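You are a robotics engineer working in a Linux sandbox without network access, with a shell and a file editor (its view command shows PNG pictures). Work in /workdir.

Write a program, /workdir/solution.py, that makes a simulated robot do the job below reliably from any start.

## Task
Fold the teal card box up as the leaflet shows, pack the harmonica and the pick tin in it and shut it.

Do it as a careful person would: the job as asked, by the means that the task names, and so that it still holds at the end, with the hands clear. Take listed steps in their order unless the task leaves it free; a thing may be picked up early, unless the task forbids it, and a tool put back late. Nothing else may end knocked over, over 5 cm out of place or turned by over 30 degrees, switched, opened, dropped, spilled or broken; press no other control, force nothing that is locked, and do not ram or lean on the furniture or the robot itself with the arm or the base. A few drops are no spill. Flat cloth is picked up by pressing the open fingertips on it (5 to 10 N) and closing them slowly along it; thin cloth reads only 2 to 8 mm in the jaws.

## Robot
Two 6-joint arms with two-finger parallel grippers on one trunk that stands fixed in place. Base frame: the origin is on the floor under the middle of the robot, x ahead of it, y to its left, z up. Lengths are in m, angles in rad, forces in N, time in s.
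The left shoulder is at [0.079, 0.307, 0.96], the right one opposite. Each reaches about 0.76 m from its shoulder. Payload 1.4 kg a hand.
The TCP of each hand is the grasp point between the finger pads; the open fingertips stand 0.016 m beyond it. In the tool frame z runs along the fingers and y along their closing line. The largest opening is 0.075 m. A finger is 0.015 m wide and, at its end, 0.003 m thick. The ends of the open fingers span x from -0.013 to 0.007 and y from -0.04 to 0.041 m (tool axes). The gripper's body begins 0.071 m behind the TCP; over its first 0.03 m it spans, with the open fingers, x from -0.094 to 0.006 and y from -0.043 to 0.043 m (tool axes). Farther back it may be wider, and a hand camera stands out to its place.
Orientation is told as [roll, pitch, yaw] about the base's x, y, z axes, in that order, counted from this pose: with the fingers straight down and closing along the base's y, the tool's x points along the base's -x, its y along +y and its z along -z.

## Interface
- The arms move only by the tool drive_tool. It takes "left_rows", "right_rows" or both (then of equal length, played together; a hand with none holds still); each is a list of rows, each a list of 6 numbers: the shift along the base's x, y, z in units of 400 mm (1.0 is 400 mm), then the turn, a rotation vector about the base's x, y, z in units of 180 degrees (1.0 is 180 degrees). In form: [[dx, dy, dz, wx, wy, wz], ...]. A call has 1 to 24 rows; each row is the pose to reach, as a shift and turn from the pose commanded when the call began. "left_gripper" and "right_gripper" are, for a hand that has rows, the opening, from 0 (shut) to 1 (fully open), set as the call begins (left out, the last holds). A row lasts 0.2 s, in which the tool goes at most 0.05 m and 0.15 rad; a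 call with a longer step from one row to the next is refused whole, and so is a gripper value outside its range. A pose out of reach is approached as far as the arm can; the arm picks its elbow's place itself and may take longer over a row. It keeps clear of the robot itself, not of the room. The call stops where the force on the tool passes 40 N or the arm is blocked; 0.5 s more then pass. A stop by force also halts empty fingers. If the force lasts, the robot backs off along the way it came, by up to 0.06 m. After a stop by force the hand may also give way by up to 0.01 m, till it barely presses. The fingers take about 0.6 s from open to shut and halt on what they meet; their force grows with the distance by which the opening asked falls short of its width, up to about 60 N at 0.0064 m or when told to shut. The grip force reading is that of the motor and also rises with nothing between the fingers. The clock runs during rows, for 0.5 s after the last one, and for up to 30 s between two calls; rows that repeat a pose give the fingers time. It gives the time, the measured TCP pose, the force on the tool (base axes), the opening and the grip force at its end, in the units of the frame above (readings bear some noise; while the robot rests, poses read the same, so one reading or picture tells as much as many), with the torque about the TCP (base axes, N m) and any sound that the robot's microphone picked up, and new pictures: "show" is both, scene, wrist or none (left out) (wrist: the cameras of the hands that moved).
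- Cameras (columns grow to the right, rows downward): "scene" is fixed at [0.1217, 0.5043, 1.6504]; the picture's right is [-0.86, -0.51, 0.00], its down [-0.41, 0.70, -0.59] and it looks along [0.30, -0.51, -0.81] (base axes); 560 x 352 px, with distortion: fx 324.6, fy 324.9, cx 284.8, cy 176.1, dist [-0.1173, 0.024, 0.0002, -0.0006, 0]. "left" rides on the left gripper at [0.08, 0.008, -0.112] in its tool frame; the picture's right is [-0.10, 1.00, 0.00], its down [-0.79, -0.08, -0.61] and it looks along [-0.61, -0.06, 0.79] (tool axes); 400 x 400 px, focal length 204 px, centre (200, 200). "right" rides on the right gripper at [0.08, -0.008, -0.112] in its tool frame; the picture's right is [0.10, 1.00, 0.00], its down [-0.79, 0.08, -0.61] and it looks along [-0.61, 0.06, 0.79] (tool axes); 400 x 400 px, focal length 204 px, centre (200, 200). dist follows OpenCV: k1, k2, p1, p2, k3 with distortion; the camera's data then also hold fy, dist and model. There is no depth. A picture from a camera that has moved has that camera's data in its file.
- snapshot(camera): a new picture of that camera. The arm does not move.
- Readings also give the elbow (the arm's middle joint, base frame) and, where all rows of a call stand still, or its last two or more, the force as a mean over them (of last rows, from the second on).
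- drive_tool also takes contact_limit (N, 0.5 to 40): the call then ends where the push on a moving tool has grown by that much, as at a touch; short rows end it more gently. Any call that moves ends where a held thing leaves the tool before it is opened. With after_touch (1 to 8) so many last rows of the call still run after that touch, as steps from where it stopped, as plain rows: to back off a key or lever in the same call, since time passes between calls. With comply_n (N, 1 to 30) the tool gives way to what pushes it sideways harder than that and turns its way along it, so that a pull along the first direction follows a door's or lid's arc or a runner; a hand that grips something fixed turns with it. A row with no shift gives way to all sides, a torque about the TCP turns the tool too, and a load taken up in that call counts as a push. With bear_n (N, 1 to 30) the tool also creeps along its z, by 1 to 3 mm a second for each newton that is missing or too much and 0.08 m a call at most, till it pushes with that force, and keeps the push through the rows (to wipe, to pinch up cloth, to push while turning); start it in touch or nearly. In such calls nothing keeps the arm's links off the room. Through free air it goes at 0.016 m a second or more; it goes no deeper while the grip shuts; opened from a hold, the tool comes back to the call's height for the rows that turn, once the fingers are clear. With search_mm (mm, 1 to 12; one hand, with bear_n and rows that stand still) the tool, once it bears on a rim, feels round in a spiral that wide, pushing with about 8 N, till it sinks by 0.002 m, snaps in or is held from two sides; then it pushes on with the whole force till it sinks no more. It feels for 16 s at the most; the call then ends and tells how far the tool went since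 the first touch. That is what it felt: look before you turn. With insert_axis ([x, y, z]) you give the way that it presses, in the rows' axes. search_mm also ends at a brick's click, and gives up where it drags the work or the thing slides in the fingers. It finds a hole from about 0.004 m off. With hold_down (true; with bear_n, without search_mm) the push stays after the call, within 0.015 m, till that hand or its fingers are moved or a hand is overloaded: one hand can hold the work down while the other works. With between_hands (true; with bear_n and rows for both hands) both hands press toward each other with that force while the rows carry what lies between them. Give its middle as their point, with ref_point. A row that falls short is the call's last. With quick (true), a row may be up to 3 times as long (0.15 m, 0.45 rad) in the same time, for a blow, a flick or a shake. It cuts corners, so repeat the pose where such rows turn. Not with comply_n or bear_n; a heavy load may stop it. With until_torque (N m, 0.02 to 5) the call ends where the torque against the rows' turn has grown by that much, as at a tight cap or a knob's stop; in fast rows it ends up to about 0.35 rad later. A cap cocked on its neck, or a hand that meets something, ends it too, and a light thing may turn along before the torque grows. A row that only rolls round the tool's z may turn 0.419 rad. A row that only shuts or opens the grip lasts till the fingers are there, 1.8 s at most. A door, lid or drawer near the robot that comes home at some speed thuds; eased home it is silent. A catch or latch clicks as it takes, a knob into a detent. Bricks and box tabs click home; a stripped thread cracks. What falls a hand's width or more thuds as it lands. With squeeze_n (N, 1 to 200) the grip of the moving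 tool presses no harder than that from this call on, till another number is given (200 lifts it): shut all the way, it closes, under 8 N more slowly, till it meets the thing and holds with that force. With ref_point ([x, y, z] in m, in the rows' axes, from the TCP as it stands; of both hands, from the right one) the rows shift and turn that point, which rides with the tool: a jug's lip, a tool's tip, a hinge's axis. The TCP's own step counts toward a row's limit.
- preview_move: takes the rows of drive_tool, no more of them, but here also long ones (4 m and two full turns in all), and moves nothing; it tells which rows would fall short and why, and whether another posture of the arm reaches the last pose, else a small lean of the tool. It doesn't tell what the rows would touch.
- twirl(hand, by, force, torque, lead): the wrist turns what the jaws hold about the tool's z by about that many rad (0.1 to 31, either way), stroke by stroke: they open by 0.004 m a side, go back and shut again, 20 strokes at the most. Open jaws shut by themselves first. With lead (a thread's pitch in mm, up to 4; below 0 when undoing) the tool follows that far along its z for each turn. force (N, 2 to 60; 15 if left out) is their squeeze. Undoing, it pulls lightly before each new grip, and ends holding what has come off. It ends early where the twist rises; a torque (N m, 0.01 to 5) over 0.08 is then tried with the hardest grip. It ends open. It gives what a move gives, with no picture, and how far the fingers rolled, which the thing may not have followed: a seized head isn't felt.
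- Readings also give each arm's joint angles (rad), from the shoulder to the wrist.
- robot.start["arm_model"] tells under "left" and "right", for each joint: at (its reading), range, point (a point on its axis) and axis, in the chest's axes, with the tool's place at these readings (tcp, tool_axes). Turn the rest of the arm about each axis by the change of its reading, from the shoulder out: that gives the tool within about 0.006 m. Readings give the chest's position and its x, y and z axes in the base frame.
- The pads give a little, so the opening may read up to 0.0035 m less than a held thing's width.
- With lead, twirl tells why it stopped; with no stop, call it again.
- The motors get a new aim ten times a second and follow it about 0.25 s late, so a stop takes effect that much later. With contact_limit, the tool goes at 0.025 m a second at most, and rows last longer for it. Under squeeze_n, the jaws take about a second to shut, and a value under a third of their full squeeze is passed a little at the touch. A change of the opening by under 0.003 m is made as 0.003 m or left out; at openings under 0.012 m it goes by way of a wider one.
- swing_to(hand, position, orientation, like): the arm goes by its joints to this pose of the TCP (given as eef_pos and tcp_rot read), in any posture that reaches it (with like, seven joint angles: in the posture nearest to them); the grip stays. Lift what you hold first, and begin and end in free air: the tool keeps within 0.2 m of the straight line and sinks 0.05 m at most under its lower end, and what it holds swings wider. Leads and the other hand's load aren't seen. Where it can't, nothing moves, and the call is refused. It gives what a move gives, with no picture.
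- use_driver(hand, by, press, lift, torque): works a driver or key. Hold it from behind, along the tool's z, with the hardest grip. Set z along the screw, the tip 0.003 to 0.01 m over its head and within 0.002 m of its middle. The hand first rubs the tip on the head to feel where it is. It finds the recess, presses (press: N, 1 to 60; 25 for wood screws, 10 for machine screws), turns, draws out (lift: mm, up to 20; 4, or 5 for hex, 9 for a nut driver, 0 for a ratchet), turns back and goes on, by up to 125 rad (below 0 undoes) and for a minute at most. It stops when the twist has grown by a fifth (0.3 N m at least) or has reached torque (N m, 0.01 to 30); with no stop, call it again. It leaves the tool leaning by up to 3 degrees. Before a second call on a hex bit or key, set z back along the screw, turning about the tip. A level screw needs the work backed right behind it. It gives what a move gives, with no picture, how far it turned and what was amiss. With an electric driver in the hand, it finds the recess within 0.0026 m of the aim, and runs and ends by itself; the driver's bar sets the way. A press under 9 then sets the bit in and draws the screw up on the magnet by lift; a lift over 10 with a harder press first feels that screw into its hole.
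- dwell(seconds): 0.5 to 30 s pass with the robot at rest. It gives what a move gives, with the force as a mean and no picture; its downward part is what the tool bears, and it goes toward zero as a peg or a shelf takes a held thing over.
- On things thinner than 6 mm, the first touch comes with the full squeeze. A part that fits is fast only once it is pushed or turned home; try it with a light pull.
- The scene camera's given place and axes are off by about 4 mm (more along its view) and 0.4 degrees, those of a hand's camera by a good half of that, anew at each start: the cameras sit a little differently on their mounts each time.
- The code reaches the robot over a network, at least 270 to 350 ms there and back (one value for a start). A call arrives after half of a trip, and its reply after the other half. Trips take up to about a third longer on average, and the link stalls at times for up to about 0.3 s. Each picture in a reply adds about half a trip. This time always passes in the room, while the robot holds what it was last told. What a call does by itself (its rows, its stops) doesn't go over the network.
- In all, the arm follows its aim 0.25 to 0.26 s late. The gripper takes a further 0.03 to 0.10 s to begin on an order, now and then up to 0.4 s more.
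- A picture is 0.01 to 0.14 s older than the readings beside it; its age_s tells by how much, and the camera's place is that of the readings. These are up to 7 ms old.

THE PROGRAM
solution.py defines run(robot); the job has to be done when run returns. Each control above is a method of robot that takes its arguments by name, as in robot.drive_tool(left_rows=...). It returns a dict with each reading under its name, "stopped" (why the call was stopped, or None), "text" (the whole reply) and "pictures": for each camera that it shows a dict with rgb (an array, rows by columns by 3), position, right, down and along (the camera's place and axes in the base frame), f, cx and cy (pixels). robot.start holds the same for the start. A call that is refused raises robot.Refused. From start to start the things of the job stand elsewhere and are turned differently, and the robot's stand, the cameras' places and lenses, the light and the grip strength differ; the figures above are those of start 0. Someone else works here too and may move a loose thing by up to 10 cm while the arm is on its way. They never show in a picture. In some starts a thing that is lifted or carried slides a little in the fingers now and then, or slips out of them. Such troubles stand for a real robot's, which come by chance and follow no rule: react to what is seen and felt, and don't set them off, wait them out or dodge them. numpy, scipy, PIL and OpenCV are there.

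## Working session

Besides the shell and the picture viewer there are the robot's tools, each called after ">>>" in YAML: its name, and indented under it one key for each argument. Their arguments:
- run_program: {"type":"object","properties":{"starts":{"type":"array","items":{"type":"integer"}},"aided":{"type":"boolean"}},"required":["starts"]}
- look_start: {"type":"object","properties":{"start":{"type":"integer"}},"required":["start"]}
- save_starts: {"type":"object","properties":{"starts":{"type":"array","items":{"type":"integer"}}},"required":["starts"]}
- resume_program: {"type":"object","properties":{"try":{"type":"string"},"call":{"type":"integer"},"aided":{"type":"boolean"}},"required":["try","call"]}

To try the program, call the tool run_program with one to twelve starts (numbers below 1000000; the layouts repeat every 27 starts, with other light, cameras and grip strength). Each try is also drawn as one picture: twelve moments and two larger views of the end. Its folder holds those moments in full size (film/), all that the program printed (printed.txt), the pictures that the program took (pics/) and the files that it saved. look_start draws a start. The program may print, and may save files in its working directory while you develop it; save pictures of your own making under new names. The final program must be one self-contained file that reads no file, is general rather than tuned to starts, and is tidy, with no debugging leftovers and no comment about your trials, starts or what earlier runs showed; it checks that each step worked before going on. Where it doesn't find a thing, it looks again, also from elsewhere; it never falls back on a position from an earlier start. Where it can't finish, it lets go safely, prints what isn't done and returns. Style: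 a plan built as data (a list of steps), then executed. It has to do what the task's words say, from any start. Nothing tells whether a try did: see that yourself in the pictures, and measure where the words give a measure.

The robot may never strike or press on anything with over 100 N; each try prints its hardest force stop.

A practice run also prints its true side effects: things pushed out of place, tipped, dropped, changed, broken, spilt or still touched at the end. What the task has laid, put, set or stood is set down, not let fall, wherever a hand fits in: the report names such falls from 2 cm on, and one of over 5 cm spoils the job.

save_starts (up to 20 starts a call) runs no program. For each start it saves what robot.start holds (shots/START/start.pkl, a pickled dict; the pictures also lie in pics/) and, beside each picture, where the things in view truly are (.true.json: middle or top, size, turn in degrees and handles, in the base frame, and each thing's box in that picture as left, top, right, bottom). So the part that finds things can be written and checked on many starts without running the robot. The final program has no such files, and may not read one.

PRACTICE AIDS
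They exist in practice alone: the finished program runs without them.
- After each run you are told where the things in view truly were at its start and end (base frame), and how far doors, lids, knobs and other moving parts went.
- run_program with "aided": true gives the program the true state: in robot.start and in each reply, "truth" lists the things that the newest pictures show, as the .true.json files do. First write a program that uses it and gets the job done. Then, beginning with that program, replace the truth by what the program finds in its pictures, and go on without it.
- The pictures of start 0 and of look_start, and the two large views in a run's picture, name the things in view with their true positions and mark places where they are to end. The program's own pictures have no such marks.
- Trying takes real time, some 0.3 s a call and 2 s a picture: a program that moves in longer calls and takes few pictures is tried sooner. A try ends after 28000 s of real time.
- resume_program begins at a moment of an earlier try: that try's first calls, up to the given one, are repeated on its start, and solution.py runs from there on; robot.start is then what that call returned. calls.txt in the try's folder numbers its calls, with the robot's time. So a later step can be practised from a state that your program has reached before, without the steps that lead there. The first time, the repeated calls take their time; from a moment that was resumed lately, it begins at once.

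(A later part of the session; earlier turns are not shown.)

>>> run_program:
  starts: [3]
  aided: true

```text
start 3: the program ran to its end; ended at 78 s after 62 calls; force stops 0; side effects: gift box is still touched; picture: runs/012_start3/film.png
truly, at the start (base frame, m): teal card box middle [0.485, -0.059, 0.751], turned -90.0 degrees; harmonica middle [0.492, 0.273, 0.76], turned 141.0 degrees; teal card box inside top [0.487, -0.059, 0.753], turned -90.0 degrees; pick tin middle [0.522, -0.254, 0.759], turned -83.0 degrees; teal card box right front ear middle [0.402, -0.168, 0.751], turned to -0.0 degrees (shut 90.0, open 0.0); red plug middle [0.612, -0.483, 0.757], turned 90.0 degrees; red plug middle [0.612, -0.441, 0.757], turned 90.0 degrees; green plug middle [0.612, -0.524, 0.757], turned 90.0 degrees; green plug middle [0.612, -0.566, 0.757], turned 90.0 degrees
truly, at the end (base frame, m): teal card box middle [0.437, -0.016, 0.751], turned -89.0 degrees; harmonica middle [0.492, 0.273, 0.76], turned 141.0 degrees; teal card box inside top [0.439, -0.016, 0.753], turned -89.0 degrees; pick tin middle [0.522, -0.254, 0.759], turned -83.0 degrees; teal card box left side middle [0.435, 0.094, 0.755], turned to 8.5 degrees (shut 90.0, open 0.0); teal card box front wall middle [0.357, -0.017, 0.751], turned to -0.0 degrees (shut 90.0, open 0.0); teal card box back wall middle [0.517, -0.014, 0.751], turned to 0.0 degrees (shut 90.0, open 0.0); teal card box right side middle [0.439, -0.126, 0.752], turned to 0.2 degrees (shut 90.0, open 0.0); teal card box left back ear middle [0.515, 0.095, 0.755], turned to 0.2 degrees (shut 90.0, open 0.0); teal card box left front ear middle [0.353, 0.093, 0.755], turned to 0.1 degrees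 (shut 90.0, open 0.0); teal card box wall top middle [0.33, -0.017, 0.752], turned to 0.0 degrees (shut 90.0, open 0.0); teal card box right back ear middle [0.519, -0.124, 0.752], turned to 0.1 degrees (shut 90.0, open 0.0); teal card box right front ear middle [0.357, -0.127, 0.752], turned to 0.1 degrees (shut 90.0, open 0.0); teal card box inner wall middle [0.304, -0.018, 0.752], turned to 0.0 degrees (shut 90.0, open 0.0); teal card box lid middle [0.592, -0.013, 0.752], turned to -0.0 degrees (shut 90.0, open 0.0); teal card box left lid wing middle [0.594, 0.086, 0.752], turned to 0.0 degrees (shut 90.0, open 0.0)
truly, parts that move: teal card box right front ear turns from 90 (shut) to 0 (open) degrees: -0 at the start, -0 to 0.1 on the way, 0.1 at the end; teal card box right side turns from 90 (shut) to 0 (open) degrees: -0 at the start, -0 to 0.2 on the way, 0.2 at the end; teal card box inner wall turns from 90 (shut) to 0 (open) degrees: -0 at the start, -0 to -0 on the way, 0 at the end; teal card box wall top turns from 90 (shut) to 0 (open) degrees: -0 at the start, -0 to -0 on the way, 0 at the end; teal card box front wall turns from 90 (shut) to 0 (open) degrees: -0 at the start, -0 to 0.1 on the way, -0 at the end; teal card box right back ear turns from 90 (shut) to 0 (open) degrees: 0 at the start, 0 to 0.1 on the way, 0.1 at the end; teal card box right lid wing turns from 90 (shut) to 0 (open) degrees: 0 at the start, 0 to 0 on the way, 0 at the end; teal card box back wall turns from 90 (shut) to 0 (open) degrees: -0 at the start, -0 to 0.1 on the way, 0 at the end
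```

```bash
cd /workdir; grep -v snap runs/012_start3/log.txt | tail -n +15
```

```text
#25 r 51,-38,108 e -0,-0,1 F 0,-1,1 w0.0 
#27 r 66,-37,68 e -1,0,3 F 2,-2,0 w0.0 
#29 r 302,-182,183 e 1,1,-0 F -1,4,-0 w0.0 
left [-0.54  0.39  0.53  0.08 -0.61  0.13] [ 0.8 -2.1 -0.4]
right [ 0.19  0.18  0.33 -0.7   1.04  0.55] [-4.3  2.2  1.4]
calibrated 13 [ 0.4841 -0.059 ] -90.43287092033316
   T  ([0.485, -0.059, 0.751], -90.0, 0)
== cal done at call 31
#32 l -70,-3,51 e 5,-3,1 F -4,-7,0 w0.0 
#33 r 74,-1,50 e -1,-1,0 F 1,-5,-0 w0.0 
#34 l -73,2,2 e 2,2,14 F -3,-4,5 w0.0 r 73,1,1 e -2,1,13 F 2,-4,6 w0.0 
#35 l -63,21,3 e 12,20,15 F 2,3,2 w0.0 r 72,26,3 e -3,24,14 F 4,-1,4 w0.0 
#36 l -81,-1,67 e -1,-0,-3 F 1,-0,-3 w0.0 r 81,0,69 e 1,0,-1 F -1,4,-1 w0.0 
   T  ([0.435, -0.02, 0.752], -89.0, 0)
== drag done at call 38
#39 r 11,-0,70 e 1,-0,0 F 2,-8,-0 w0.0 
#40 r 7,4,-1 e -3,4,34 F 4,-3,15 w0.0 
#41 l -130,-1,56 e -1,-1,1 F -1,-7,0 w38.0 
#42 l -128,2,3 e 0,1,5 F -1,-2,2 w38.0 
#43 l -114,1,-0 e -42,1,-1 F -11,-7,1 w38.7 
#44 l -56,-7,41 e -6,-7,-4 F -1,-3,1 w38.0 
   T ls=8 ([0.437, -0.016, 0.751], -89.0, 0)
#46 l -142,-3,58 e -0,-2,-2 F -1,0,-3 w38.0 
   T ls=8 ([0.437, -0.016, 0.751], -89.0, 0)
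#48 l -151,1,7 e -1,1,1 F -1,1,1 w0.0 
#49 l -113,-1,8 e 2,-1,0 F -0,-1,-0 w0.0 
   T ls=8 ([0.437, -0.016, 0.751], -89.0, 0)
#51 l -99,-4,14 e 1,-4,-4 F -1,-4,1 w0.0 
   T ls=8 ([0.437, -0.016, 0.751], -89.0, 0)
#53 l -86,-2,25 e -1,-2,-3 F -2,-0,-2 w0.0 
   T ls=8 ([0.437, -0.016, 0.751], -89.0, 0)
#55 l -71,-3,29 e -1,-3,-4 F -1,-1,-1 w0.0 
   T ls=8 ([0.437, -0.016, 0.751], -89.0, 0)
#57 l -56,-2,33 e -1,-2,-0 F -2,-5,1 w0.0 
   T ls=8 ([0.437, -0.016, 0.751], -89.0, 0)
#59 l -45,-2,34 e -0,-2,2 F 0,0,1 w0.0 
   T ls=8 ([0.437, -0.016, 0.751], -89.0, 0)
#61 l -131,0,38 e -1,0,-2 F 1,1,-4 w0.0 
   T ls=8 ([0.437, -0.016, 0.751], -89.0, 0)
== left done at call 62
```

```bash
cd /workdir; ls; ls w; wc -l w/*.py; cat w/lib.py
```

```text
pics
runs
shots
solution.py
start0
w
a.py
b.py
c.py
cal.pkl
exp.py
lib.py
lib0.py
m.png
mk.sh
mont.py
s0.png
vis.py
world.py
   10 w/a.py
   16 w/b.py
   24 w/c.py
   28 w/exp.py
  106 w/lib.py
   14 w/lib0.py
   14 w/mont.py
  166 w/vis.py
  117 w/world.py
  495 total
import numpy as np, cv2, json, pickle, os, time
from scipy.spatial.transform import Rotation as Rot
from scipy.optimize import least_squares
np.set_printoptions(precision=4,suppress=True,linewidth=200)
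R0=np.diag([-1.,1,-1])
A=np.array
def rpy2R(r): return Rot.from_euler('xyz',r).as_matrix()@R0
def R2rpy(R): return Rot.from_matrix(R@R0).as_euler('xyz')
def rv(v): return cv2.Rodrigues(np.array(v,float))[0]
def lg(R): return Rot.from_matrix(R).as_rotvec()
def Rz(d): return rv([0,0,np.radians(d)])
def Rx(d): return rv([np.radians(d),0,0])
def Ry(d): return rv([0,np.radians(d),0])
def unit(v): v=np.array(v,float); return v/np.linalg.norm(v)
def frame(z,x):
    z=unit(z); y=unit(np.cross(z,x)); return np.c_[np.cross(y,z),y,z]
def ray(p,uv):
    uv=np.array(uv,float).reshape(-1,1,2)
    K=np.array([[p['f'],0,p['cx']],[0,p.get('fy',p['f']),p['cy']],[0,0,1.]])
    n=cv2.undistortPoints(uv,K,np.array(p.get('dist',np.zeros(5)),float)).reshape(-1,2)
    return n[:,:1]*p['right']+n[:,1:]*p['down']+p['along']
def onz(p,uv,z):
    d=ray(p,uv); return p['position']+d*((z-p['position'][2])/d[:,2:])
class Kin:
    def __init__(s,m,chest):
        k=[0,1,3,4,5,6]
        s.at=A(m['at'])[k]; s.rng=A(m['range'])[k]; s.pt=A(m['point'])[k]+chest; s.ax=A([unit(a) for a in A(m['axis'])[k]])
        s.p=A(m['tcp'])+chest; s.R=Rot.from_matrix(A(m['tool_axes']).T).as_matrix()
    def fk(s,q,jac=False):
        R=np.eye(3); t=np.zeros(3); ax=[]; pt=[]
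        for i in range(6):
            ax.append(R@s.ax[i]); pt.append(R@s.pt[i]+t)
            r=rv(s.ax[i]*(q[i]-s.at[i])); t=t+R@(s.pt[i]-r@s.pt[i]); R=R@r
        p=R@s.p+t
        if jac:
            ax=A(ax); return p,R@s.R,np.r_[np.cross(ax,p-A(pt)).T,ax.T]
        return p,R@s.R
    def ik(s,p,R,q):
        q=A(q,float)
        for _ in range(60):
            pp,RR,J=s.fk(q,True); e=np.r_[p-pp,lg(R@RR.T)*.2]; J=J*A([1,1,1,.2,.2,.2])[:,None]
            if np.linalg.norm(e)<1e-5: break
            d=np.linalg.solve(J.T@J+1e-4*np.eye(6),J.T@e); d*=min(1,.4/abs(d).max())
            q=np.clip(q+d,s.rng[:,0],s.rng[:,1])
        return q,np.linalg.norm(e)
class Bot:
    def __init__(s,robot,cmd=None):
        s.r=robot; s.o=robot.start; s.log=[]
        s.cmd=cmd or {h:s.pose(h) for h in('left','right')}
        s.f=open('log.txt','w'); s.n=0
    def say(s,*a): print(*a,file=s.f,flush=True)
    def pose(s,h): return A(s.o[h+'_eef_pos']),rpy2R(s.o[h+'_tcp_rot'])
    def take(s,o,what=''):
        s.o=o; s.n+=1
        s.log.append((what,o,dict(s.cmd)))
        extra=[l for l in o['text'].split('\n') if not l.startswith(('left_','right_','chest','time:')) and 'joints allow' not in l]
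        m=f"#{s.n} t={o['time']} "
        for h in('left','right'):
            if h in what:
                p,R=s.pose(h)
                m+=f"{h[0]} {np.round(p*1e3,1).tolist()} e{np.round((p-s.cmd[h][0])*1e3,1).tolist()} {np.degrees(np.linalg.norm(lg(R@s.cmd[h][1].T))):.1f}d F{o[h+'_wrist_force']} w{o[h+'_width']*1e3:.1f} "
        s.say(m.replace(', ',','),*extra)
        return o
    def save(s): pickle.dump(s.log,open('log.pkl','wb'))
    def swing(s,h,p,R,**k):
        try: o=s.r.swing_to(hand=h,position=[float(x) for x in p],orientation=[float(x) for x in R2rpy(R)],**k)
        except s.r.Refused as e: s.say('refused',h,p,e); return None
        s.cmd[h]=(A(p,float),R); return s.take(o,'swing '+h)
    def snap(s,c):
        o=s.r.snapshot(camera=c); s.n+=1; s.log.append(('snap',{**s.o,**o},dict(s.cmd))); s.say(f'#{s.n} snap',c); return o
    def rows(s,paths,grip={},**k):
        n=max(len(v) for v in paths.values())
        for i in range(0,n,24):
            kw=dict(k)
            if i+24<n: kw.pop('show',None)
            for h,v in paths.items():
                v=(list(v)+[v[-1]]*n)[:n][i:i+24]; p0,Q=s.cmd[h]
                kw[h+'_rows']=[[float(x) for x in np.r_[(p-p0)/.4,lg(R@Q.T)/np.pi]] for p,R in v]
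                if h in grip: kw[h+'_gripper']=float(grip[h])
                s.cmd[h]=v[-1]
            o=s.take(s.r.drive_tool(**kw),'drive '+' '.join(paths))
            if o['stopped']: 
                for h in paths: s.cmd[h]=s.pose(h)
                break
        return o
    def line(s,a,b,step=.03,rstep=.12):
        w=lg(b[1]@a[1].T); n=int(max(1,np.ceil(np.linalg.norm(b[0]-a[0])/step),np.ceil(np.linalg.norm(w)/rstep)))
        return [(a[0]+(b[0]-a[0])*i/n,rv(w*i/n)@a[1]) for i in range(1,n+1)]
    def go(s,h,p=None,R=None,d=None,step=.03,g=None,hold=0,**k):
        a=s.cmd[h]; p=a[0] if p is None else A(p,float); R=a[1] if R is None else R
        if d is not None: p=p+A(d)
        v=s.line(a,(p,R),step); v+=[v[-1]]*hold
        return s.rows({h:v},{} if g is None else {h:g},**k)
def camR(p): return Rot.from_matrix(np.c_[p['right'],p['down'],p['along']]).as_matrix()
def project(p,P,pos=None,R=None):
    c=(A(P)-(p['position'] if pos is None else pos))@(camR(p) if R is None else R)
    n=c[...,:2]/np.maximum(c[...,2:],1e-3)
    if 'dist' in p:
        k1,k2,p1,p2,k3=p['dist']; x,y=n[...,0],n[...,1]; r=x*x+y*y; rc=np.minimum(r,2); g=1+k1*rc+k2*rc*rc+k3*rc**3
        n=np.stack([x*g+2*p1*x*y+p2*(r+2*x*x),y*g+p1*(r+2*y*y)+2*p2*x*y],-1)
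    return n*A([p['f'],p.get('fy',p['f'])])+A([p['cx'],p['cy']])
def angles(b,cam='scene',only=None):
    o=b.r.snapshot(camera=cam); b.n+=1; b.log.append(('snap',{**b.o,**o},dict(b.cmd)))
    d={''.join(w[0] for w in t['name'].split()[3:]):round(t['now']) for t in o.get('truth',[]) if 'now' in t}
    bx=[(t['centre'],t['yaw'],t['tilt']) for t in o.get('truth',[]) if t['name']=='teal card box']
    b.say(f'#{b.n} {cam}',' '.join(f'{k}={v}' for k,v in d.items() if v or k==only),*bx); return d
```

```bash
cd /workdir; cat w/vis.py
```

```text
from scipy.ndimage import map_coordinates
TABLE=.75; THICK=.0016
def mirror(poly): return [(-x,y) for x,y in poly[::-1]]
def both(half): return half+mirror(half)
SIDE=[(86.5,-53.3),(134,-53.3),(134,53.3),(86.5,53.3)]
FEAR=[(89,-53.3),(89,-111.6),(122.3,-111.6),(132.2,-92),(132.2,-53.3)]
BEAR=[(89,53.3),(131.8,53.3),(131.8,87.4),(122.1,106.5),(89,106.5)]
WING=[(82,108),(90,110),(99.5,117.9),(109.4,130.7),(120.8,151.8),(120.8,184.2),(82,200.2)]
# name: parent, point on the crease, axis, outline in the flat blank (mm)
PANELS={'base':(None,(0,0),(1,0),both([(86.5,-56.5),(86.5,56.7)])),
 'rs':('base',(86.5,0),(0,-1),SIDE),'ls':('base',(-86.5,0),(0,1),mirror(SIDE)),
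 'rfe':('rs',(110,-53.3),(-1,0),FEAR),'lfe':('ls',(-110,-53.3),(-1,0),mirror(FEAR)),
 'rbe':('rs',(110,53.3),(1,0),BEAR),'lbe':('ls',(-110,53.3),(1,0),mirror(BEAR)),
 'fw':('base',(0,-56.5),(-1,0),both([(87,-103.8),(87,-56.5)])),
 'wt':('fw',(0,-103.8),(-1,0),both([(84.5,-110.5),(84.5,-103.8)])),
 'iw':('wt',(0,-110.5),(-1,0),both([(81.5,-155.5),(84.4,-110.5)])),
 'bw':('base',(0,56.7),(1,0),both([(87,56.7),(87,103.6)])),
 'l':('bw',(0,103.6),(1,0),both([(83,103.6),(83,206.8)])),
 'lf':('l',(0,206.8),(1,0),both([(77.3,206.8),(65.6,245.2)])),
 'rlw':('l',(82,155),(0,-1),WING),'llw':('l',(-82,155),(0,1),mirror(WING))}
NAMES=list(PANELS); IDX={n:i for i,n in enumerate(NAMES)}
def _samples():
    pts,out,own=[],[],[]; planes=[]
    for i,n in enumerate(NAMES):
        poly=A(PANELS[n][3],float)*1e-3; hs=[]
        for a,b in zip(poly,np.roll(poly,-1,0)):
            L=np.linalg.norm(b-a); nr=A([b[1]-a[1],a[0]-b[0]])/L; hs.append([*nr,nr@a])
            k=max(1,int(L/.004))
            for t in (np.arange(k)+1)/(k+1):
                q=a+(b-a)*t
                if n=='iw' and nr[1]<-.99: q=A([q[0],-.1574 if .032<abs(q[0])<.064 else -.1544])
                pts.append([*q,0]); out.append([*nr,0]); own.append(i)
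        planes.append(A(hs))
    return A(pts),A(out),A(own),planes
EDGE,OUT,OWN,HALF=_samples()
def frames(v):
    """v: x,y,z,rx,ry,yaw, then the crease angles -> each panel's rotation and shift."""
    R=np.zeros((len(NAMES),3,3)); t=np.zeros((len(NAMES),3))
    R[0]=rv([0,0,v[5]])@rv([v[3],v[4],0]); t[0]=v[:3]
    for i,n in enumerate(NAMES[1:],1):
        par,c,ax,_=PANELS[n]; k=IDX[par]; c=A([c[0],c[1],0])*1e-3; r=rv([ax[0]*v[5+i],ax[1]*v[5+i],0])
        R[i]=R[k]@r; t[i]=t[k]+R[k]@(c-r@c)
    return R,t
def boxvec(x,y,yaw,**ang):
    v=np.zeros(5+len(NAMES)); v[:6]=x,y,TABLE+THICK/2,0,0,np.radians(yaw)
    for n,a in ang.items(): v[5+IDX[n]]=np.radians(a)
    return v
def cast(R,t,o,d):
    """Distances along rays d from o to each panel (inf where missed)."""
    D=np.full((len(d),len(NAMES)),np.inf)
    for i in range(len(NAMES)):
        oo=(o-t[i])@R[i]; dd=d@R[i]; s=-oo[2]/np.where(abs(dd[:,2])<1e-9,1e-9,dd[:,2])
        q=oo[:2]+dd[:,:2]*s[:,None]
        hit=(s>0)&(q@HALF[i][:,:2].T<HALF[i][:,2]+3e-4).all(1); D[hit,i]=s[hit]
    return D
def teal(rgb):
    f=rgb.astype('f4'); return ((f[...,1]+f[...,2])/2-f[...,0])/(f.sum(-1)/3+20)
def cuboid(x,y,z): return A([(a,b,c) for a in x for b in y for c in z],float)*1e-3
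def hand_hulls(w):
    w=w*500; H=[]
    for m in (1,-1):
        tip=cuboid((-10,6),(m*w,m*(w+3)),(16,)); mid=cuboid((-24,6),(m*w,m*(w+9)),(-15,)); hi=cuboid((-45,6),(m*w,m*(w+21)),(-48,)); top=cuboid((-85,6),(m*w,m*(w+23)),(-71,))
        H+=[np.r_[tip,mid],np.r_[mid,hi],np.r_[hi,top],cuboid((-85,6),(0,m*(w+23)),(-71,-80))]
    H+=[cuboid((-90,6),(-41,41),(-71,-100)),cuboid((-75,-12),(-31,31),(-105,-250))]
    return H
CAMERA=[cuboid((68,92),(-20,20),(-124,-100)),np.r_[cuboid((70,78),(-12,12),(-118,-110)),cuboid((-14,-12),(-5,5),(-140,-130))]]
def fill_hull(mask,p,P,pos,R):
    c=(P-pos)@R; near=.01
    if (c[:,2]<near).all(): return
    if (c[:,2]<near).any():
        a,b=c[c[:,2]>=near],c[c[:,2]<near]
        s=(a[:,None,2:]-near)/(a[:,None,2:]-b[None,:,2:]); c=np.r_[a,(a[:,None]+(b[None]-a[:,None])*s).reshape(-1,3)]
    uv=np.clip(project(p,c,np.zeros(3),np.eye(3)),-8000,8000)
    cv2.fillConvexPoly(mask,cv2.convexHull(np.round(uv).astype(np.int32)),1)
def sample(img,uv): return map_coordinates(img,[uv[...,1]-.5,uv[...,0]-.5],order=1,cval=np.nan)
class View:
    def __init__(s,name,pic,o):
        s.name=name; s.pic=pic; s.o=o; s.pos=A(pic['position'],float); s.R=camR(pic)
        s.teal=cv2.GaussianBlur(teal(pic['rgb']),(0,0),.6)
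        s.lum=cv2.GaussianBlur(np.log(pic['rgb'][...,1:].astype('f4').mean(-1)+8),(0,0),.6)
        s.mask=np.zeros(s.teal.shape,'u1')
        for h in ('left','right'):
            p,R=A(o[h+'_eef_pos']),rpy2R(o[h+'_tcp_rot']); m=np.zeros_like(s.mask)
            for H in hand_hulls(o[h+'_width'])+(CAMERA if h!=name else []): fill_hull(m,pic,H@R.T+p,s.pos,s.R)
            if h!=name:
                for a,b,r in ((p+R@[-.044,0,-.24],A(o[h+'_elbow']),.045),(A(o[h+'_elbow']),A([.07,.3 if h=='left' else -.3,.93]),.05)):
                    fill_hull(m,pic,np.r_[a+cuboid(*[(-r*1e3,r*1e3)]*3),b+cuboid(*[(-r*1e3,r*1e3)]*3)],s.pos,s.R)
            k=9 if h==name else 5 if name=='scene' else 19
            s.mask|=cv2.dilate(m,np.ones((k,k),'u1'))
        s.mask=s.mask.astype('f4')
    def proj(s,P,cam=None): return project(s.pic,P,*(cam or (s.pos,s.R)))
def outline(v,view,cam):
    """The visible edge samples: index, face offset, picture point, picture normal, and what lies behind (-1: no card)."""
    R,t=frames(v); pos,C=cam; Ro=R[OWN]
    P=np.einsum('nij,nj->ni',Ro,EDGE)+t[OWN]; N=np.einsum('nij,nj->ni',Ro,OUT); Z=Ro[:,:,2]
    d=P-pos; dist=np.linalg.norm(d,axis=1); d/=dist[:,None]; cs=(d*Z).sum(1)
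    side=-np.sign(cs)*THICK/2; P=P+Z*side[:,None]
    uv=view.proj(P,cam); tg=view.proj(P+np.cross(Z,N)*1e-3,cam)-uv; n=np.c_[tg[:,1],-tg[:,0]]; ln=np.linalg.norm(n,axis=1)+1e-9; n/=ln[:,None]
    n*=np.sign(((view.proj(P+N*1e-3,cam)-uv)*n).sum(1))[:,None]
    h,w=view.teal.shape
    ok=(d@C[:,2]>.3)&(uv>3).all(1)&(uv<(w-3,h-3)).all(1)&(abs(cs)>.12)
    k=np.flatnonzero(ok); k=k[sample(view.mask,uv[k])==0]
    T=np.cross(Z[k],N[k]); e=np.cross(T,d[k]); e/=np.linalg.norm(e,axis=1)[:,None]+1e-9; e*=np.sign((e*N[k]).sum(1))[:,None]
    px=1/view.pic['f']
    D=cast(R,t,pos,d[k]-e*px); D[np.arange(len(k)),OWN[k]]=np.inf
    seen=D.min(1)>dist[k]-.0015
    D=np.minimum(cast(R,t,pos,d[k]+e*px*3),cast(R,t,pos,d[k]+e*px*1.5)); D[np.arange(len(k)),OWN[k]]=np.inf
    behind=np.where(np.isfinite(D.min(1)),D.argmin(1),-1); gap=D.min(1)-dist[k]
    flat=(behind>=0)&(abs((R[behind][:,:,2]*Z[k]).sum(1))>.93)&(gap<.012)
    keep=seen&~flat&~((behind>=0)&(gap<-.012)); k=k[keep]
    return k,side[k],uv[k],n[k],behind[keep]
def match(view,uv,n,behind,reach,inner=True):
    """Offsets along the normals to the best edge in the picture, and weights."""
    s=np.arange(-reach-1,reach+1.01,.25); q=uv[:,None]+n[:,None]*s[:,None]
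    bad=~(sample(view.mask,q)==0); sil=behind<0
    T=sample(view.teal,q); T[bad]=np.nan; L=sample(view.lum,q)
    g=np.where(sil[:,None],(T[:,:-8]-T[:,8:])/.3*(T[:,:-8]>.15),abs(L[:,:-8]-L[:,8:])/.25*(np.minimum(T[:,:-8],T[:,8:])>.08)*inner)
    g=np.nan_to_num(g); s=s[4:-4]
    k=(g*np.exp(-.5*(s/(1.2*reach))**2)).argmax(1); best=g[np.arange(len(k)),k]
    w=np.clip((best-.3)/.4,0,1)*(k>0)*(k<len(s)-1)*np.where(sil,1,.5)
    return s[k],w
def shift_search(view,uv,n,behind,reach):
    sil=behind<0; uv,n=uv[sil],n[sil]
    if len(uv)<20: return np.zeros(2)
    T=cv2.GaussianBlur(np.clip(view.teal/.35,0,1),(0,0),2); T[view.mask>0]=np.nan
    g=np.arange(-reach,reach+1,2.); S=np.stack(np.meshgrid(g,g),-1).reshape(-1,1,2)
    sc=np.nan_to_num(sample(T,uv[::2]+S-5*n[::2])-sample(T,uv[::2]+S+5*n[::2])).sum(1)
    return S[(sc*(1-.1*(np.linalg.norm(S[:,0],axis=1)/reach)**2)).argmax(),0]
def fit(views,state,x,sigma,reaches,pre=0,inner=True,deps=None):
    """Robust edge fit. state(x,i) gives the box vector and view i's camera; sigma is x's prior spread about its start."""
    x=A(x,float); x0=x.copy(); sigma=A(sigma,float)
    for it,reach in enumerate(reaches):
        M=[]
        for i,view in enumerate(views):
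            v,cam=state(x,i); k,side,uv,n,behind=outline(v,view,cam)
            sh=shift_search(view,uv,n,behind,pre) if pre and it==0 else np.zeros(2)
            s,w=match(view,uv+sh,n,behind,reach,inner); L=EDGE[k]+np.outer(side,[0,0,1])
            def res(x,i=i,view=view,k=k,L=L,n=n,to=uv+sh+n*s[:,None]):
                v,cam=state(x,i); R,t=frames(v)
                return ((view.proj(np.einsum('nij,nj->ni',R[OWN[k]],L)+t[OWN[k]],cam)-to)*n).sum(1)
            r=res(x); J=np.zeros((len(k),len(x)))
            for j in (range(len(x)) if deps is None else deps[i]):
                e=np.zeros(len(x)); e[j]=1e-5; J[:,j]=(res(x+e)-r)/1e-5
            M.append((r,J,w,k,behind))
        r,J,w=[np.concatenate([m[j] for m in M]) for j in range(3)]; dx=np.zeros(len(x)); ww=w
        for c in np.geomspace(reach+pre*(it==0),max(.6,reach/5),7):
            ww=w/(1+((r+J@dx)/c)**2)/max(1.5,c)**2; H=J.T@(J*ww[:,None])+np.diag(sigma**-2)
            dx=-np.linalg.solve(H,J.T@(ww*r)+(x-x0)/sigma**2)
        x=x+dx
    good=[(m[2]>0)&(abs(m[0]+m[1]@dx)<1.3) for m in M]
    return x,H,[(m[3],g,m[4]) for m,g in zip(M,good)]
def nudge(view,d,cam=None):
    """The camera turned by d[3:] about the fingertips and shifted by d[:3]."""
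    pos,R=cam or (view.pos,view.R); c=pos+R[:,2]*.14*(view.name!='scene'); r=rv(d[3:])
    return c+r@(pos-c)+d[:3],r@R
def draw(view,v,cam=None,sc=2,good=None):
    cam=cam or (view.pos,view.R); im=cv2.resize(view.pic['rgb'][...,::-1],None,fx=sc,fy=sc,interpolation=cv2.INTER_CUBIC)
    k,side,uv,n,behind=outline(v,view,cam); s,w=match(view,uv,n,behind,3)
    cv2.drawContours(im,[(c*sc).astype(np.int32) for c in cv2.findContours(view.mask.astype('u1'),cv2.RETR_LIST,cv2.CHAIN_APPROX_SIMPLE)[0]],-1,(255,0,0),1)
    for q,b,g in zip(uv,behind,(w>0)&(abs(s)<1.3)): cv2.circle(im,tuple(int(a) for a in q*sc),1,((0,255,255) if b<0 else (255,255,255)) if g else (0,0,255),-1)
    return im if view.name=='scene' else im[::-1,::-1].copy()
def mont(ims,cols,f='/workdir/w/m.png'):
    H=max(i.shape[0] for i in ims); W=max(i.shape[1] for i in ims)
    ims=[cv2.copyMakeBorder(i,0,H-i.shape[0],0,W-i.shape[1],0) for i in ims]
    while len(ims)%cols: ims.append(ims[0]*0)
    cv2.imwrite(f,np.vstack([np.hstack(ims[i:i+cols]) for i in range(0,len(ims),cols)]))
```

```bash
cd /workdir; cat w/world.py; cat w/exp.py; cat w/mk.sh; cat w/mont.py
```

```text
HANDS=('left','right'); SGN={'left':-1,'right':1}; OTHER={'left':'right','right':'left'}
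JOINTS=[0,1,3,4,5,6]; Q0=A([0,.3,1.6,1.2,1.57,0])
TIP=A([-.002,0,.016])
class Arm(Kin):
    def __init__(s,m,chest):
        super().__init__(m,chest); s.off=np.zeros(6); s.mount=np.zeros(3); s.q=Q0.copy(); s.cmd=None; s.aim=None
    def fix(s,q,off):
        p0,Q=s.fk(q); p1,R=s.fk(q+off); r=R@Q.T; return r,p1-r@p0
    def solve(s,p,R,q=None):
        for q0 in ([] if q is None else [q])+[Q0]:
            q,e=s.ik(p,R,q0)
            if e<3e-4: break
        return q,e
def tool(h,lean=0,to=0,roll=0):
    """Orientation in the box frame. roll: about the vertical from camera-toward-robot; lean: degrees off vertical, the wrist toward azimuth `to` (0: -Y, 90: the hand's own side)."""
    m=SGN[h]; R=Rz(roll*m)@frame([0,0,-1],[0,-1,0]); d=Rz(to*m)@[0,-1,0]
    return rv(np.cross([0,0,1],d)*np.radians(lean))@R
class World(Bot):
    def __init__(s,robot):
        s.r=robot; s.o=robot.start; s.log=[]; s.f=open('log.txt','w'); s.n=0
    def begin(s):
        o=s.o; s.arm={h:Arm(o['arm_model'][h],A(o['chest position'])) for h in HANDS}
        s.cmd={h:s.pose(h) for h in HANDS}; s.aim=dict(s.cmd); s.box=None
    def dump(s,name):
        d={k:v for k,v in s.__dict__.items() if k not in('r','f','log','o','arm')}; d['arm']={h:a.__dict__ for h,a in s.arm.items()}
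        pickle.dump(d,open(f'state_{s.n}.pkl','wb')); s.say(f'== {name} done at call {s.n}')
    def load(s,f):
        d=pickle.load(open(f,'rb')); arms=d.pop('arm'); s.__dict__.update(d); s.arm={}
        for h in arms: s.arm[h]=Arm.__new__(Arm); s.arm[h].__dict__.update(arms[h])
    def joints(s,h,o=None): return A((o or s.o)[h+'_joint angles'])[JOINTS]
    def true(s,h):
        p,R=s.pose(h); r,t=s.arm[h].fix(s.joints(h),s.arm[h].off); return r@p+t,r@R
    def cam(s,view,off=None,mount=None):
        if view.name=='scene': return nudge(view,s.scene_fix)
        a=s.arm[view.name]; r,t=a.fix(s.joints(view.name,view.o),a.off if off is None else off)
        return r@(view.pos+rpy2R(view.o[view.name+'_tcp_rot'])@(a.mount if mount is None else mount))+t,r@view.R
    def view(s,c):
        o=s.snap(c); V=View(c,o['pictures'][c],s.o); V.truth=o.get('truth'); s.log[-1][1]['box']=s.box; return V
    def B(s,x,y,z): return A([*s.box[:2],TABLE])+rv([0,0,s.box[5]])@A([x,y,z])*1e-3
    def inbox(s,P): return (P-A([*s.box[:2],TABLE]))@rv([0,0,s.box[5]])*1e3
    def at(s,P,R,t=TIP):
        R=rv([0,0,s.box[5]])@R; return s.B(*P)-R@t,R
    def tip(s,h,t=TIP): p,R=s.true(h); return s.inbox(p+R@t)
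    def toread(s,h,poses):
        a=s.arm[h]; q=s.joints(h)+a.off; out=[]
        for p,R in poses:
            q,e=a.solve(p,R,q)
            if e>3e-4 or ((q-a.off<a.rng[:,0]).any() or (q-a.off>a.rng[:,1]).any()): s.say('  !! reach',h,np.round(s.inbox(p)),f'{e*1e3:.1f}',np.round(q,2))
            r,t=a.fix(q,-a.off); out.append((r@p+t,r@R))
        return out
    def take(s,o,what=''):
        s.o=o; s.n+=1; s.log.append((what,o,dict(s.cmd)))
        extra=[l for l in o['text'].split('\n') if not l.startswith(('left_','right_','chest','time:')) and 'joints allow' not in l]
        m=f"#{s.n} "
        for h in HANDS:
            if h in what:
                p,R=s.pose(h); Rb=rv([0,0,s.box[5]]); f=lambda v:','.join(f'{a:.0f}' for a in v)
                m+=f"{h[0]} {f(s.tip(h))} e {f((p-s.cmd[h][0])@Rb*1e3)} F {f(A(o[h+'_wrist_force'])@Rb)} w{o[h+'_width']*1e3:.1f} "
        s.say(m,*extra); return o
    def jump(s,h,pose):
        o=s.swing(h,*s.toread(h,[pose])[0])
        if o: s.aim[h]=pose
        return o
    def move(s,paths,grip={},step=.03,hold=0,t=TIP,**k):
        """paths: hand -> list of true TCP poses; the fingertips go straight between them."""
        n=max(map(len,paths.values())); out={h:[] for h in paths}; last=dict(s.aim)
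        for i in range(n):
            seg={h:(last[h],v[min(i,len(v)-1)]) for h,v in paths.items()}
            m=max(max(1,int(np.ceil(max(np.linalg.norm(b[0]-a[0])/step,np.linalg.norm(lg(b[1]@a[1].T))/.13)))) for a,b in seg.values())
            for h,(a,b) in seg.items():
                w=lg(b[1]@a[1].T); pa,pb=a[0]+a[1]@t,b[0]+b[1]@t
                for j in range(1,m+1): R=rv(w*j/m)@a[1]; out[h].append((pa+(pb-pa)*j/m-R@t,R))
                last[h]=b
        s.aim=last
        return s.rows({h:s.toread(h,v+[v[-1]]*hold) for h,v in out.items()},grip,**k)
    def path(s,h,pts,R=None,t=TIP,g=None,**k):
        P=[s.at(p,R,t) if R is not None else s.at(p[0],p[1],t) for p in pts]
        return s.move({h:P},{} if g is None else {h:g},**k)
    def grip(s,h,g,hold=3,**k): return s.move({h:[s.aim[h]]},{h:g},hold=hold,**k)
    def calibrate(s):
        views=[]; c=s.box[:2]
        for h in HANDS:
            m=SGN[h]; s.grip(h,0,0); s.jump(OTHER[h],(A([.3,.36*m,.95]),R0))
            for roll,lean,to,d in ((0,15,40,(-40,-20,110)),(60,25,70,(0,-50,90)),(-50,20,20,(-50,-10,90)),(110,25,60,(0,-50,80)),(30,30,90,(-40,-60,120)),(60,8,40,(-40,-70,80))):
                R=Rz(-90)@tool(h,lean,to,roll)
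                if s.jump(h,(A([c[0]+d[0]*1e-3,c[1]+m*d[1]*1e-3,TABLE+d[2]*1e-3]),R)): views.append(s.view(h))
        s.jump('right',(A([.3,-.36,.95]),R0)); sc=s.view('scene')
        box=s.box.copy(); M=[]
        for V in views+[sc]:
            x,H,g=fit([V],lambda x,i:(box,nudge(V,x)),np.zeros(6),[.012]*3+[.06]*3,(14,10,6,3,2),pre=36)
            if g[0][1].sum()>60 and g[0][1].mean()>.7:
                M.append((V,nudge(V,x),np.linalg.cholesky(np.linalg.inv(np.linalg.inv(H*4)+np.diag([.0015*(V.name!='scene')+1e-4]*3+[.005*(V.name!='scene')+1e-4]*3)**2)).T))
        def res(x):
            r=rv([0,0,x[2]]); out=[x/A([.02,.02,.05]+([.025]*6+[.0025]*3)*2+[.003]*3+[.005]*3)]
            for V,(pos,R),W in M:
                pos=r@(pos-box[:3])+box[:3]+[x[0],x[1],0]; R=r@R; k=3+9*HANDS.index(V.name) if V.name!='scene' else 21
                p2,R2=nudge(V,x[21:]) if V.name=='scene' else s.cam(V,x[k:k+6],x[k+6:k+9]); L=.14*(V.name!='scene')
                out.append(W@np.r_[p2+R2[:,2]*L-pos-R[:,2]*L,lg(R2@R.T)])
            return np.concatenate(out)
        x=least_squares(res,np.zeros(27),x_scale=.01,loss='soft_l1',f_scale=2).x
        s.box[[0,1,5]]+=x[:3]; s.scene_fix=x[21:]
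        for h,k in zip(HANDS,(3,12)):
            a=s.arm[h]; a.off,a.mount=x[k:k+6],x[k+6:k+9]; s.say(h,np.round(np.degrees(a.off),2),np.round(a.mount*1e3,1))
            r,t=a.fix(s.joints(h),a.off); s.aim[h]=(r@s.cmd[h][0]+t,r@s.cmd[h][1])
        s.say('calibrated',len(M),s.box[:2],np.degrees(s.box[5]))
    def truth(s,cams=HANDS,use=True):
        T={}
        for c in cams:
            V=s.view(c); T.update({t['name']:t for t in V.truth})
        d={''.join(w[0] for w in n.split()[3:]):t['now'] for n,t in T.items() if 'now' in t and 'teal' in n}
        b=T.get('teal card box')
        s.log[-1][1]['alltruth']=T
        s.say('   T',' '.join(f'{k}={v:.0f}' for k,v in d.items() if abs(v)>1),b and (b['centre'],b['yaw'],b['tilt']))
        if use:
            for k,v in d.items(): s.box[5+IDX[k]]=np.radians(v)
            if b: s.box[:2]=b['centre'][:2]; s.box[5]=np.radians(b['yaw'])
        return d
def lift_side(w,h):
    m=SGN[h]; o=OTHER[h]; Rh=tool(o,25,80,0)
    w.path(o,[(-m*10,0,70)],Rh,g=0); w.path(o,[(-m*10,0,-35)],Rh,step=.012)
    R=tool(h,15,90,0); t=A([-.002,-m*.019,.016])
    w.path(h,[(m*148,0,50)],R,t,g=.5); w.path(h,[(m*146,0,-7)],R,t,step=.01)
    w.path(h,[(m*88,0,-4)],R,t,step=.006)
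    w.path(h,[(m*(88-dx),0,z) for dx,z in ((0,10),(1,20),(3,28),(7,34),(13,38),(20,40))],R,t)
    w.truth([h])
    w.path(h,[(m*105,0,42),(m*125,0,50),(m*160,0,55)],R,t,g=.5)
    w.truth([h])
    R=tool(h,40,90,0)
    w.path(h,[(m*160,0,30),(m*150,0,6)],R,g=0,step=.015)
    for x,z in ((115,8),(100,18),(85,28),(70,33),(55,33),(45,32)):
        w.path(h,[(m*x,0,z)],R,step=.01); w.truth([h])
    w.path(h,[(m*130,0,40)],R); w.truth([h])
def run(robot):
    w=World(robot); w.begin()
    b=[t for t in w.o['truth'] if t['name']=='teal card box'][0]; w.box=boxvec(*b['centre'][:2],b['yaw'])
    w.calibrate(); w.truth(['scene']); w.dump('cal')
    Rs={h:tool(h,25,50,0) for h in HANDS}
    for h in HANDS: w.jump(h,w.at((SGN[h]*75,0,50),Rs[h]))
    w.move({h:[w.at((SGN[h]*75,0,-12),Rs[h])] for h in HANDS},step=.012)
    w.box[[0,1,5]]=.385,0,-np.pi/2
    w.move({h:[w.at((SGN[h]*75,0,-12),Rs[h])] for h in HANDS},step=.012)
    w.move({h:[w.at((SGN[h]*80,0,70),Rs[h])] for h in HANDS})
    w.truth(); w.dump('drag')
    lift_side(w,'left'); w.dump('left')
    w.save()
#!/bin/bash
cd /workdir; cat w/lib.py w/vis.py w/world.py w/exp.py > solution.py
import cv2,glob,sys,numpy as np,os
# mont.py run cols scale pattern...
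run=glob.glob(f'/workdir/runs/{int(sys.argv[1]):03d}_*')[0]; cols=int(sys.argv[2]); sc=float(sys.argv[3])
fs=[f for p in sys.argv[4:] for f in sorted(glob.glob(f'{run}/pics/{p}.png'))]
ims=[]
for f in fs:
    im=cv2.imread(f)
    if 'scene' not in f: im=im[::-1,::-1]
    im=cv2.resize(im,None,fx=sc,fy=sc,interpolation=cv2.INTER_CUBIC if sc>1 else cv2.INTER_AREA)
    cv2.putText(im,os.path.basename(f)[:-4],(3,14),0,.5,(0,255,255),1); ims.append(im)
H=max(i.shape[0] for i in ims); W=max(i.shape[1] for i in ims)
ims=[cv2.copyMakeBorder(i,0,H-i.shape[0],0,W-i.shape[1],0) for i in ims]
while len(ims)%cols: ims.append(ims[0]*0)
cv2.imwrite('/workdir/w/m.png',np.vstack([np.hstack(ims[i:i+cols]) for i in range(0,len(ims),cols)]))
```

```bash
cd /workdir; ls start0 start0/pics runs runs/012_start3; cat shots/0/pics/*scene*.true.json | head -c 5000; ls shots/0 shots/0/pics
```

```text
runs:
003_start0
004_start17
005_start17
006_start17
007_start17
008_start17
009_start17
010_start17
011_start17
011_start3
012_start3

runs/012_start3:
calls.txt
film
film.png
log.pkl
log.txt
pics
printed.txt
solution.py
state_31.pkl
state_38.pkl
state_62.pkl

start0:
pics

start0/pics:
000_left.json
000_left.png
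000_right.json
000_right.png
000_scene.json
000_scene.png
{"time_s": 0.0, "things": [{"name": "teal card box", "centre": [0.449, -0.129, 0.751], "size": [0.173, 0.113, 0.003], "yaw": -131.0, "tilt": 0, "foot_top_z": [0.75, 0.753], "box": [267, 148, 324, 183]}, {"name": "harmonica", "centre": [0.522, 0.126, 0.76], "size": [0.1, 0.027, 0.02], "yaw": -89.0, "tilt": 0, "foot_top_z": [0.75, 0.77], "box": [224, 193, 248, 223]}, {"name": "teal card box inside", "top": [0.451, -0.13, 0.753], "size": [0.146, 0.076], "yaw": -131.0}, {"name": "pick tin", "centre": [0.477, -0.379, 0.759], "size": [0.05, 0.05, 0.019], "yaw": -96.0, "tilt": 0, "foot_top_z": [0.75, 0.769], "box": [314, 112, 327, 124]}, {"name": "teal card box right back ear", "centre": [0.438, -0.264, 0.751], "handles": [[0.455, -0.274, 0.751]], "moves": "turns", "axis": [-0.65, -0.76, 0.0], "pivot": [0.417, -0.247, 0.751], "now": 0.0, "shut_open": [90.0, 0.0], "box": [308, 136, 323, 148]}, {"name": "teal card box right side", "centre": [0.377, -0.212, 0.751], "moves": "turns", "axis": [-0.76, 0.65, 0.0], "pivot": [0.393, -0.194, 0.751], "now": -0.0, "shut_open": [90.0, 0.0], "box": [312, 145, 336, 170]}, {"name": "teal card box right lid wing", "centre": [0.504, -0.307, 0.751], "handles": [[0.503, -0.325, 0.751]], "moves": "turns", "axis": [-0.76, 0.65, 0.0], "pivot": [0.513, -0.292, 0.751], "now": 0.0, "shut_open": [90.0, 0.0], "box": [298, 121, 311, 138]}, {"name": "teal card box right front ear", "centre": [0.315, -0.158, 0.751], "handles": [[0.301, -0.14, 0.751]], "moves": "turns", "axis": [0.65, 0.76, 0.0], "pivot": [0.337, -0.178, 0.751], "now": -0.0, "shut_open": [90.0, 0.0], "box": [324, 167, 340, 183]}]}shots/0:
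pics
start.pkl

shots/0/pics:
000_left.json
000_left.png
000_left.true.json
000_right.json
000_right.png
000_right.true.json
000_scene.json
000_scene.png
000_scene.true.json
```

View /workdir/start0/pics/000_scene.png

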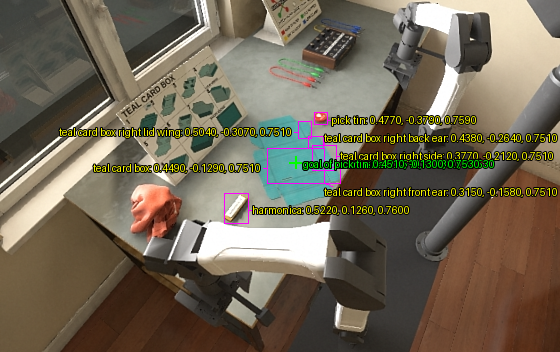

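```bash
cd /workdir; sed -n 28,90p runs/012_start3/log.txt | cut -c1-220; cat runs/012_start3/printed.txt | tail; cat runs/012_start3/calls.txt | tail -3 | cut -c1-200
```

```text
#28 snap right
#29 r 302,-182,183 e 1,1,-0 F -1,4,-0 w0.0 
#30 snap scene
left [-0.54  0.39  0.53  0.08 -0.61  0.13] [ 0.8 -2.1 -0.4]
right [ 0.19  0.18  0.33 -0.7   1.04  0.55] [-4.3  2.2  1.4]
calibrated 13 [ 0.4841 -0.059 ] -90.43287092033316
#31 snap scene
   T  ([0.485, -0.059, 0.751], -90.0, 0)
== cal done at call 31
#32 l -70,-3,51 e 5,-3,1 F -4,-7,0 w0.0 
#33 r 74,-1,50 e -1,-1,0 F 1,-5,-0 w0.0 
#34 l -73,2,2 e 2,2,14 F -3,-4,5 w0.0 r 73,1,1 e -2,1,13 F 2,-4,6 w0.0 
#35 l -63,21,3 e 12,20,15 F 2,3,2 w0.0 r 72,26,3 e -3,24,14 F 4,-1,4 w0.0 
#36 l -81,-1,67 e -1,-0,-3 F 1,-0,-3 w0.0 r 81,0,69 e 1,0,-1 F -1,4,-1 w0.0 
#37 snap left
#38 snap right
   T  ([0.435, -0.02, 0.752], -89.0, 0)
== drag done at call 38
#39 r 11,-0,70 e 1,-0,0 F 2,-8,-0 w0.0 
#40 r 7,4,-1 e -3,4,34 F 4,-3,15 w0.0 
#41 l -130,-1,56 e -1,-1,1 F -1,-7,0 w38.0 
#42 l -128,2,3 e 0,1,5 F -1,-2,2 w38.0 
#43 l -114,1,-0 e -42,1,-1 F -11,-7,1 w38.7 
#44 l -56,-7,41 e -6,-7,-4 F -1,-3,1 w38.0 
#45 snap left
   T ls=8 ([0.437, -0.016, 0.751], -89.0, 0)
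#46 l -142,-3,58 e -0,-2,-2 F -1,0,-3 w38.0 
#47 snap left
   T ls=8 ([0.437, -0.016, 0.751], -89.0, 0)
#48 l -151,1,7 e -1,1,1 F -1,1,1 w0.0 
#49 l -113,-1,8 e 2,-1,0 F -0,-1,-0 w0.0 
#50 snap left
   T ls=8 ([0.437, -0.016, 0.751], -89.0, 0)
#51 l -99,-4,14 e 1,-4,-4 F -1,-4,1 w0.0 
#52 snap left
   T ls=8 ([0.437, -0.016, 0.751], -89.0, 0)
#53 l -86,-2,25 e -1,-2,-3 F -2,-0,-2 w0.0 
#54 snap left
   T ls=8 ([0.437, -0.016, 0.751], -89.0, 0)
#55 l -71,-3,29 e -1,-3,-4 F -1,-1,-1 w0.0 
#56 snap left
   T ls=8 ([0.437, -0.016, 0.751], -89.0, 0)
#57 l -56,-2,33 e -1,-2,-0 F -2,-5,1 w0.0 
#58 snap left
   T ls=8 ([0.437, -0.016, 0.751], -89.0, 0)
#59 l -45,-2,34 e -0,-2,2 F 0,0,1 w0.0 
#60 snap left
   T ls=8 ([0.437, -0.016, 0.751], -89.0, 0)
#61 l -131,0,38 e -1,0,-2 F 1,1,-4 w0.0 
#62 snap left
   T ls=8 ([0.437, -0.016, 0.751], -89.0, 0)
== left done at call 62
60 75.6 s snapshot
61 77.2 s drive_tool
62 77.6 s snapshot
```

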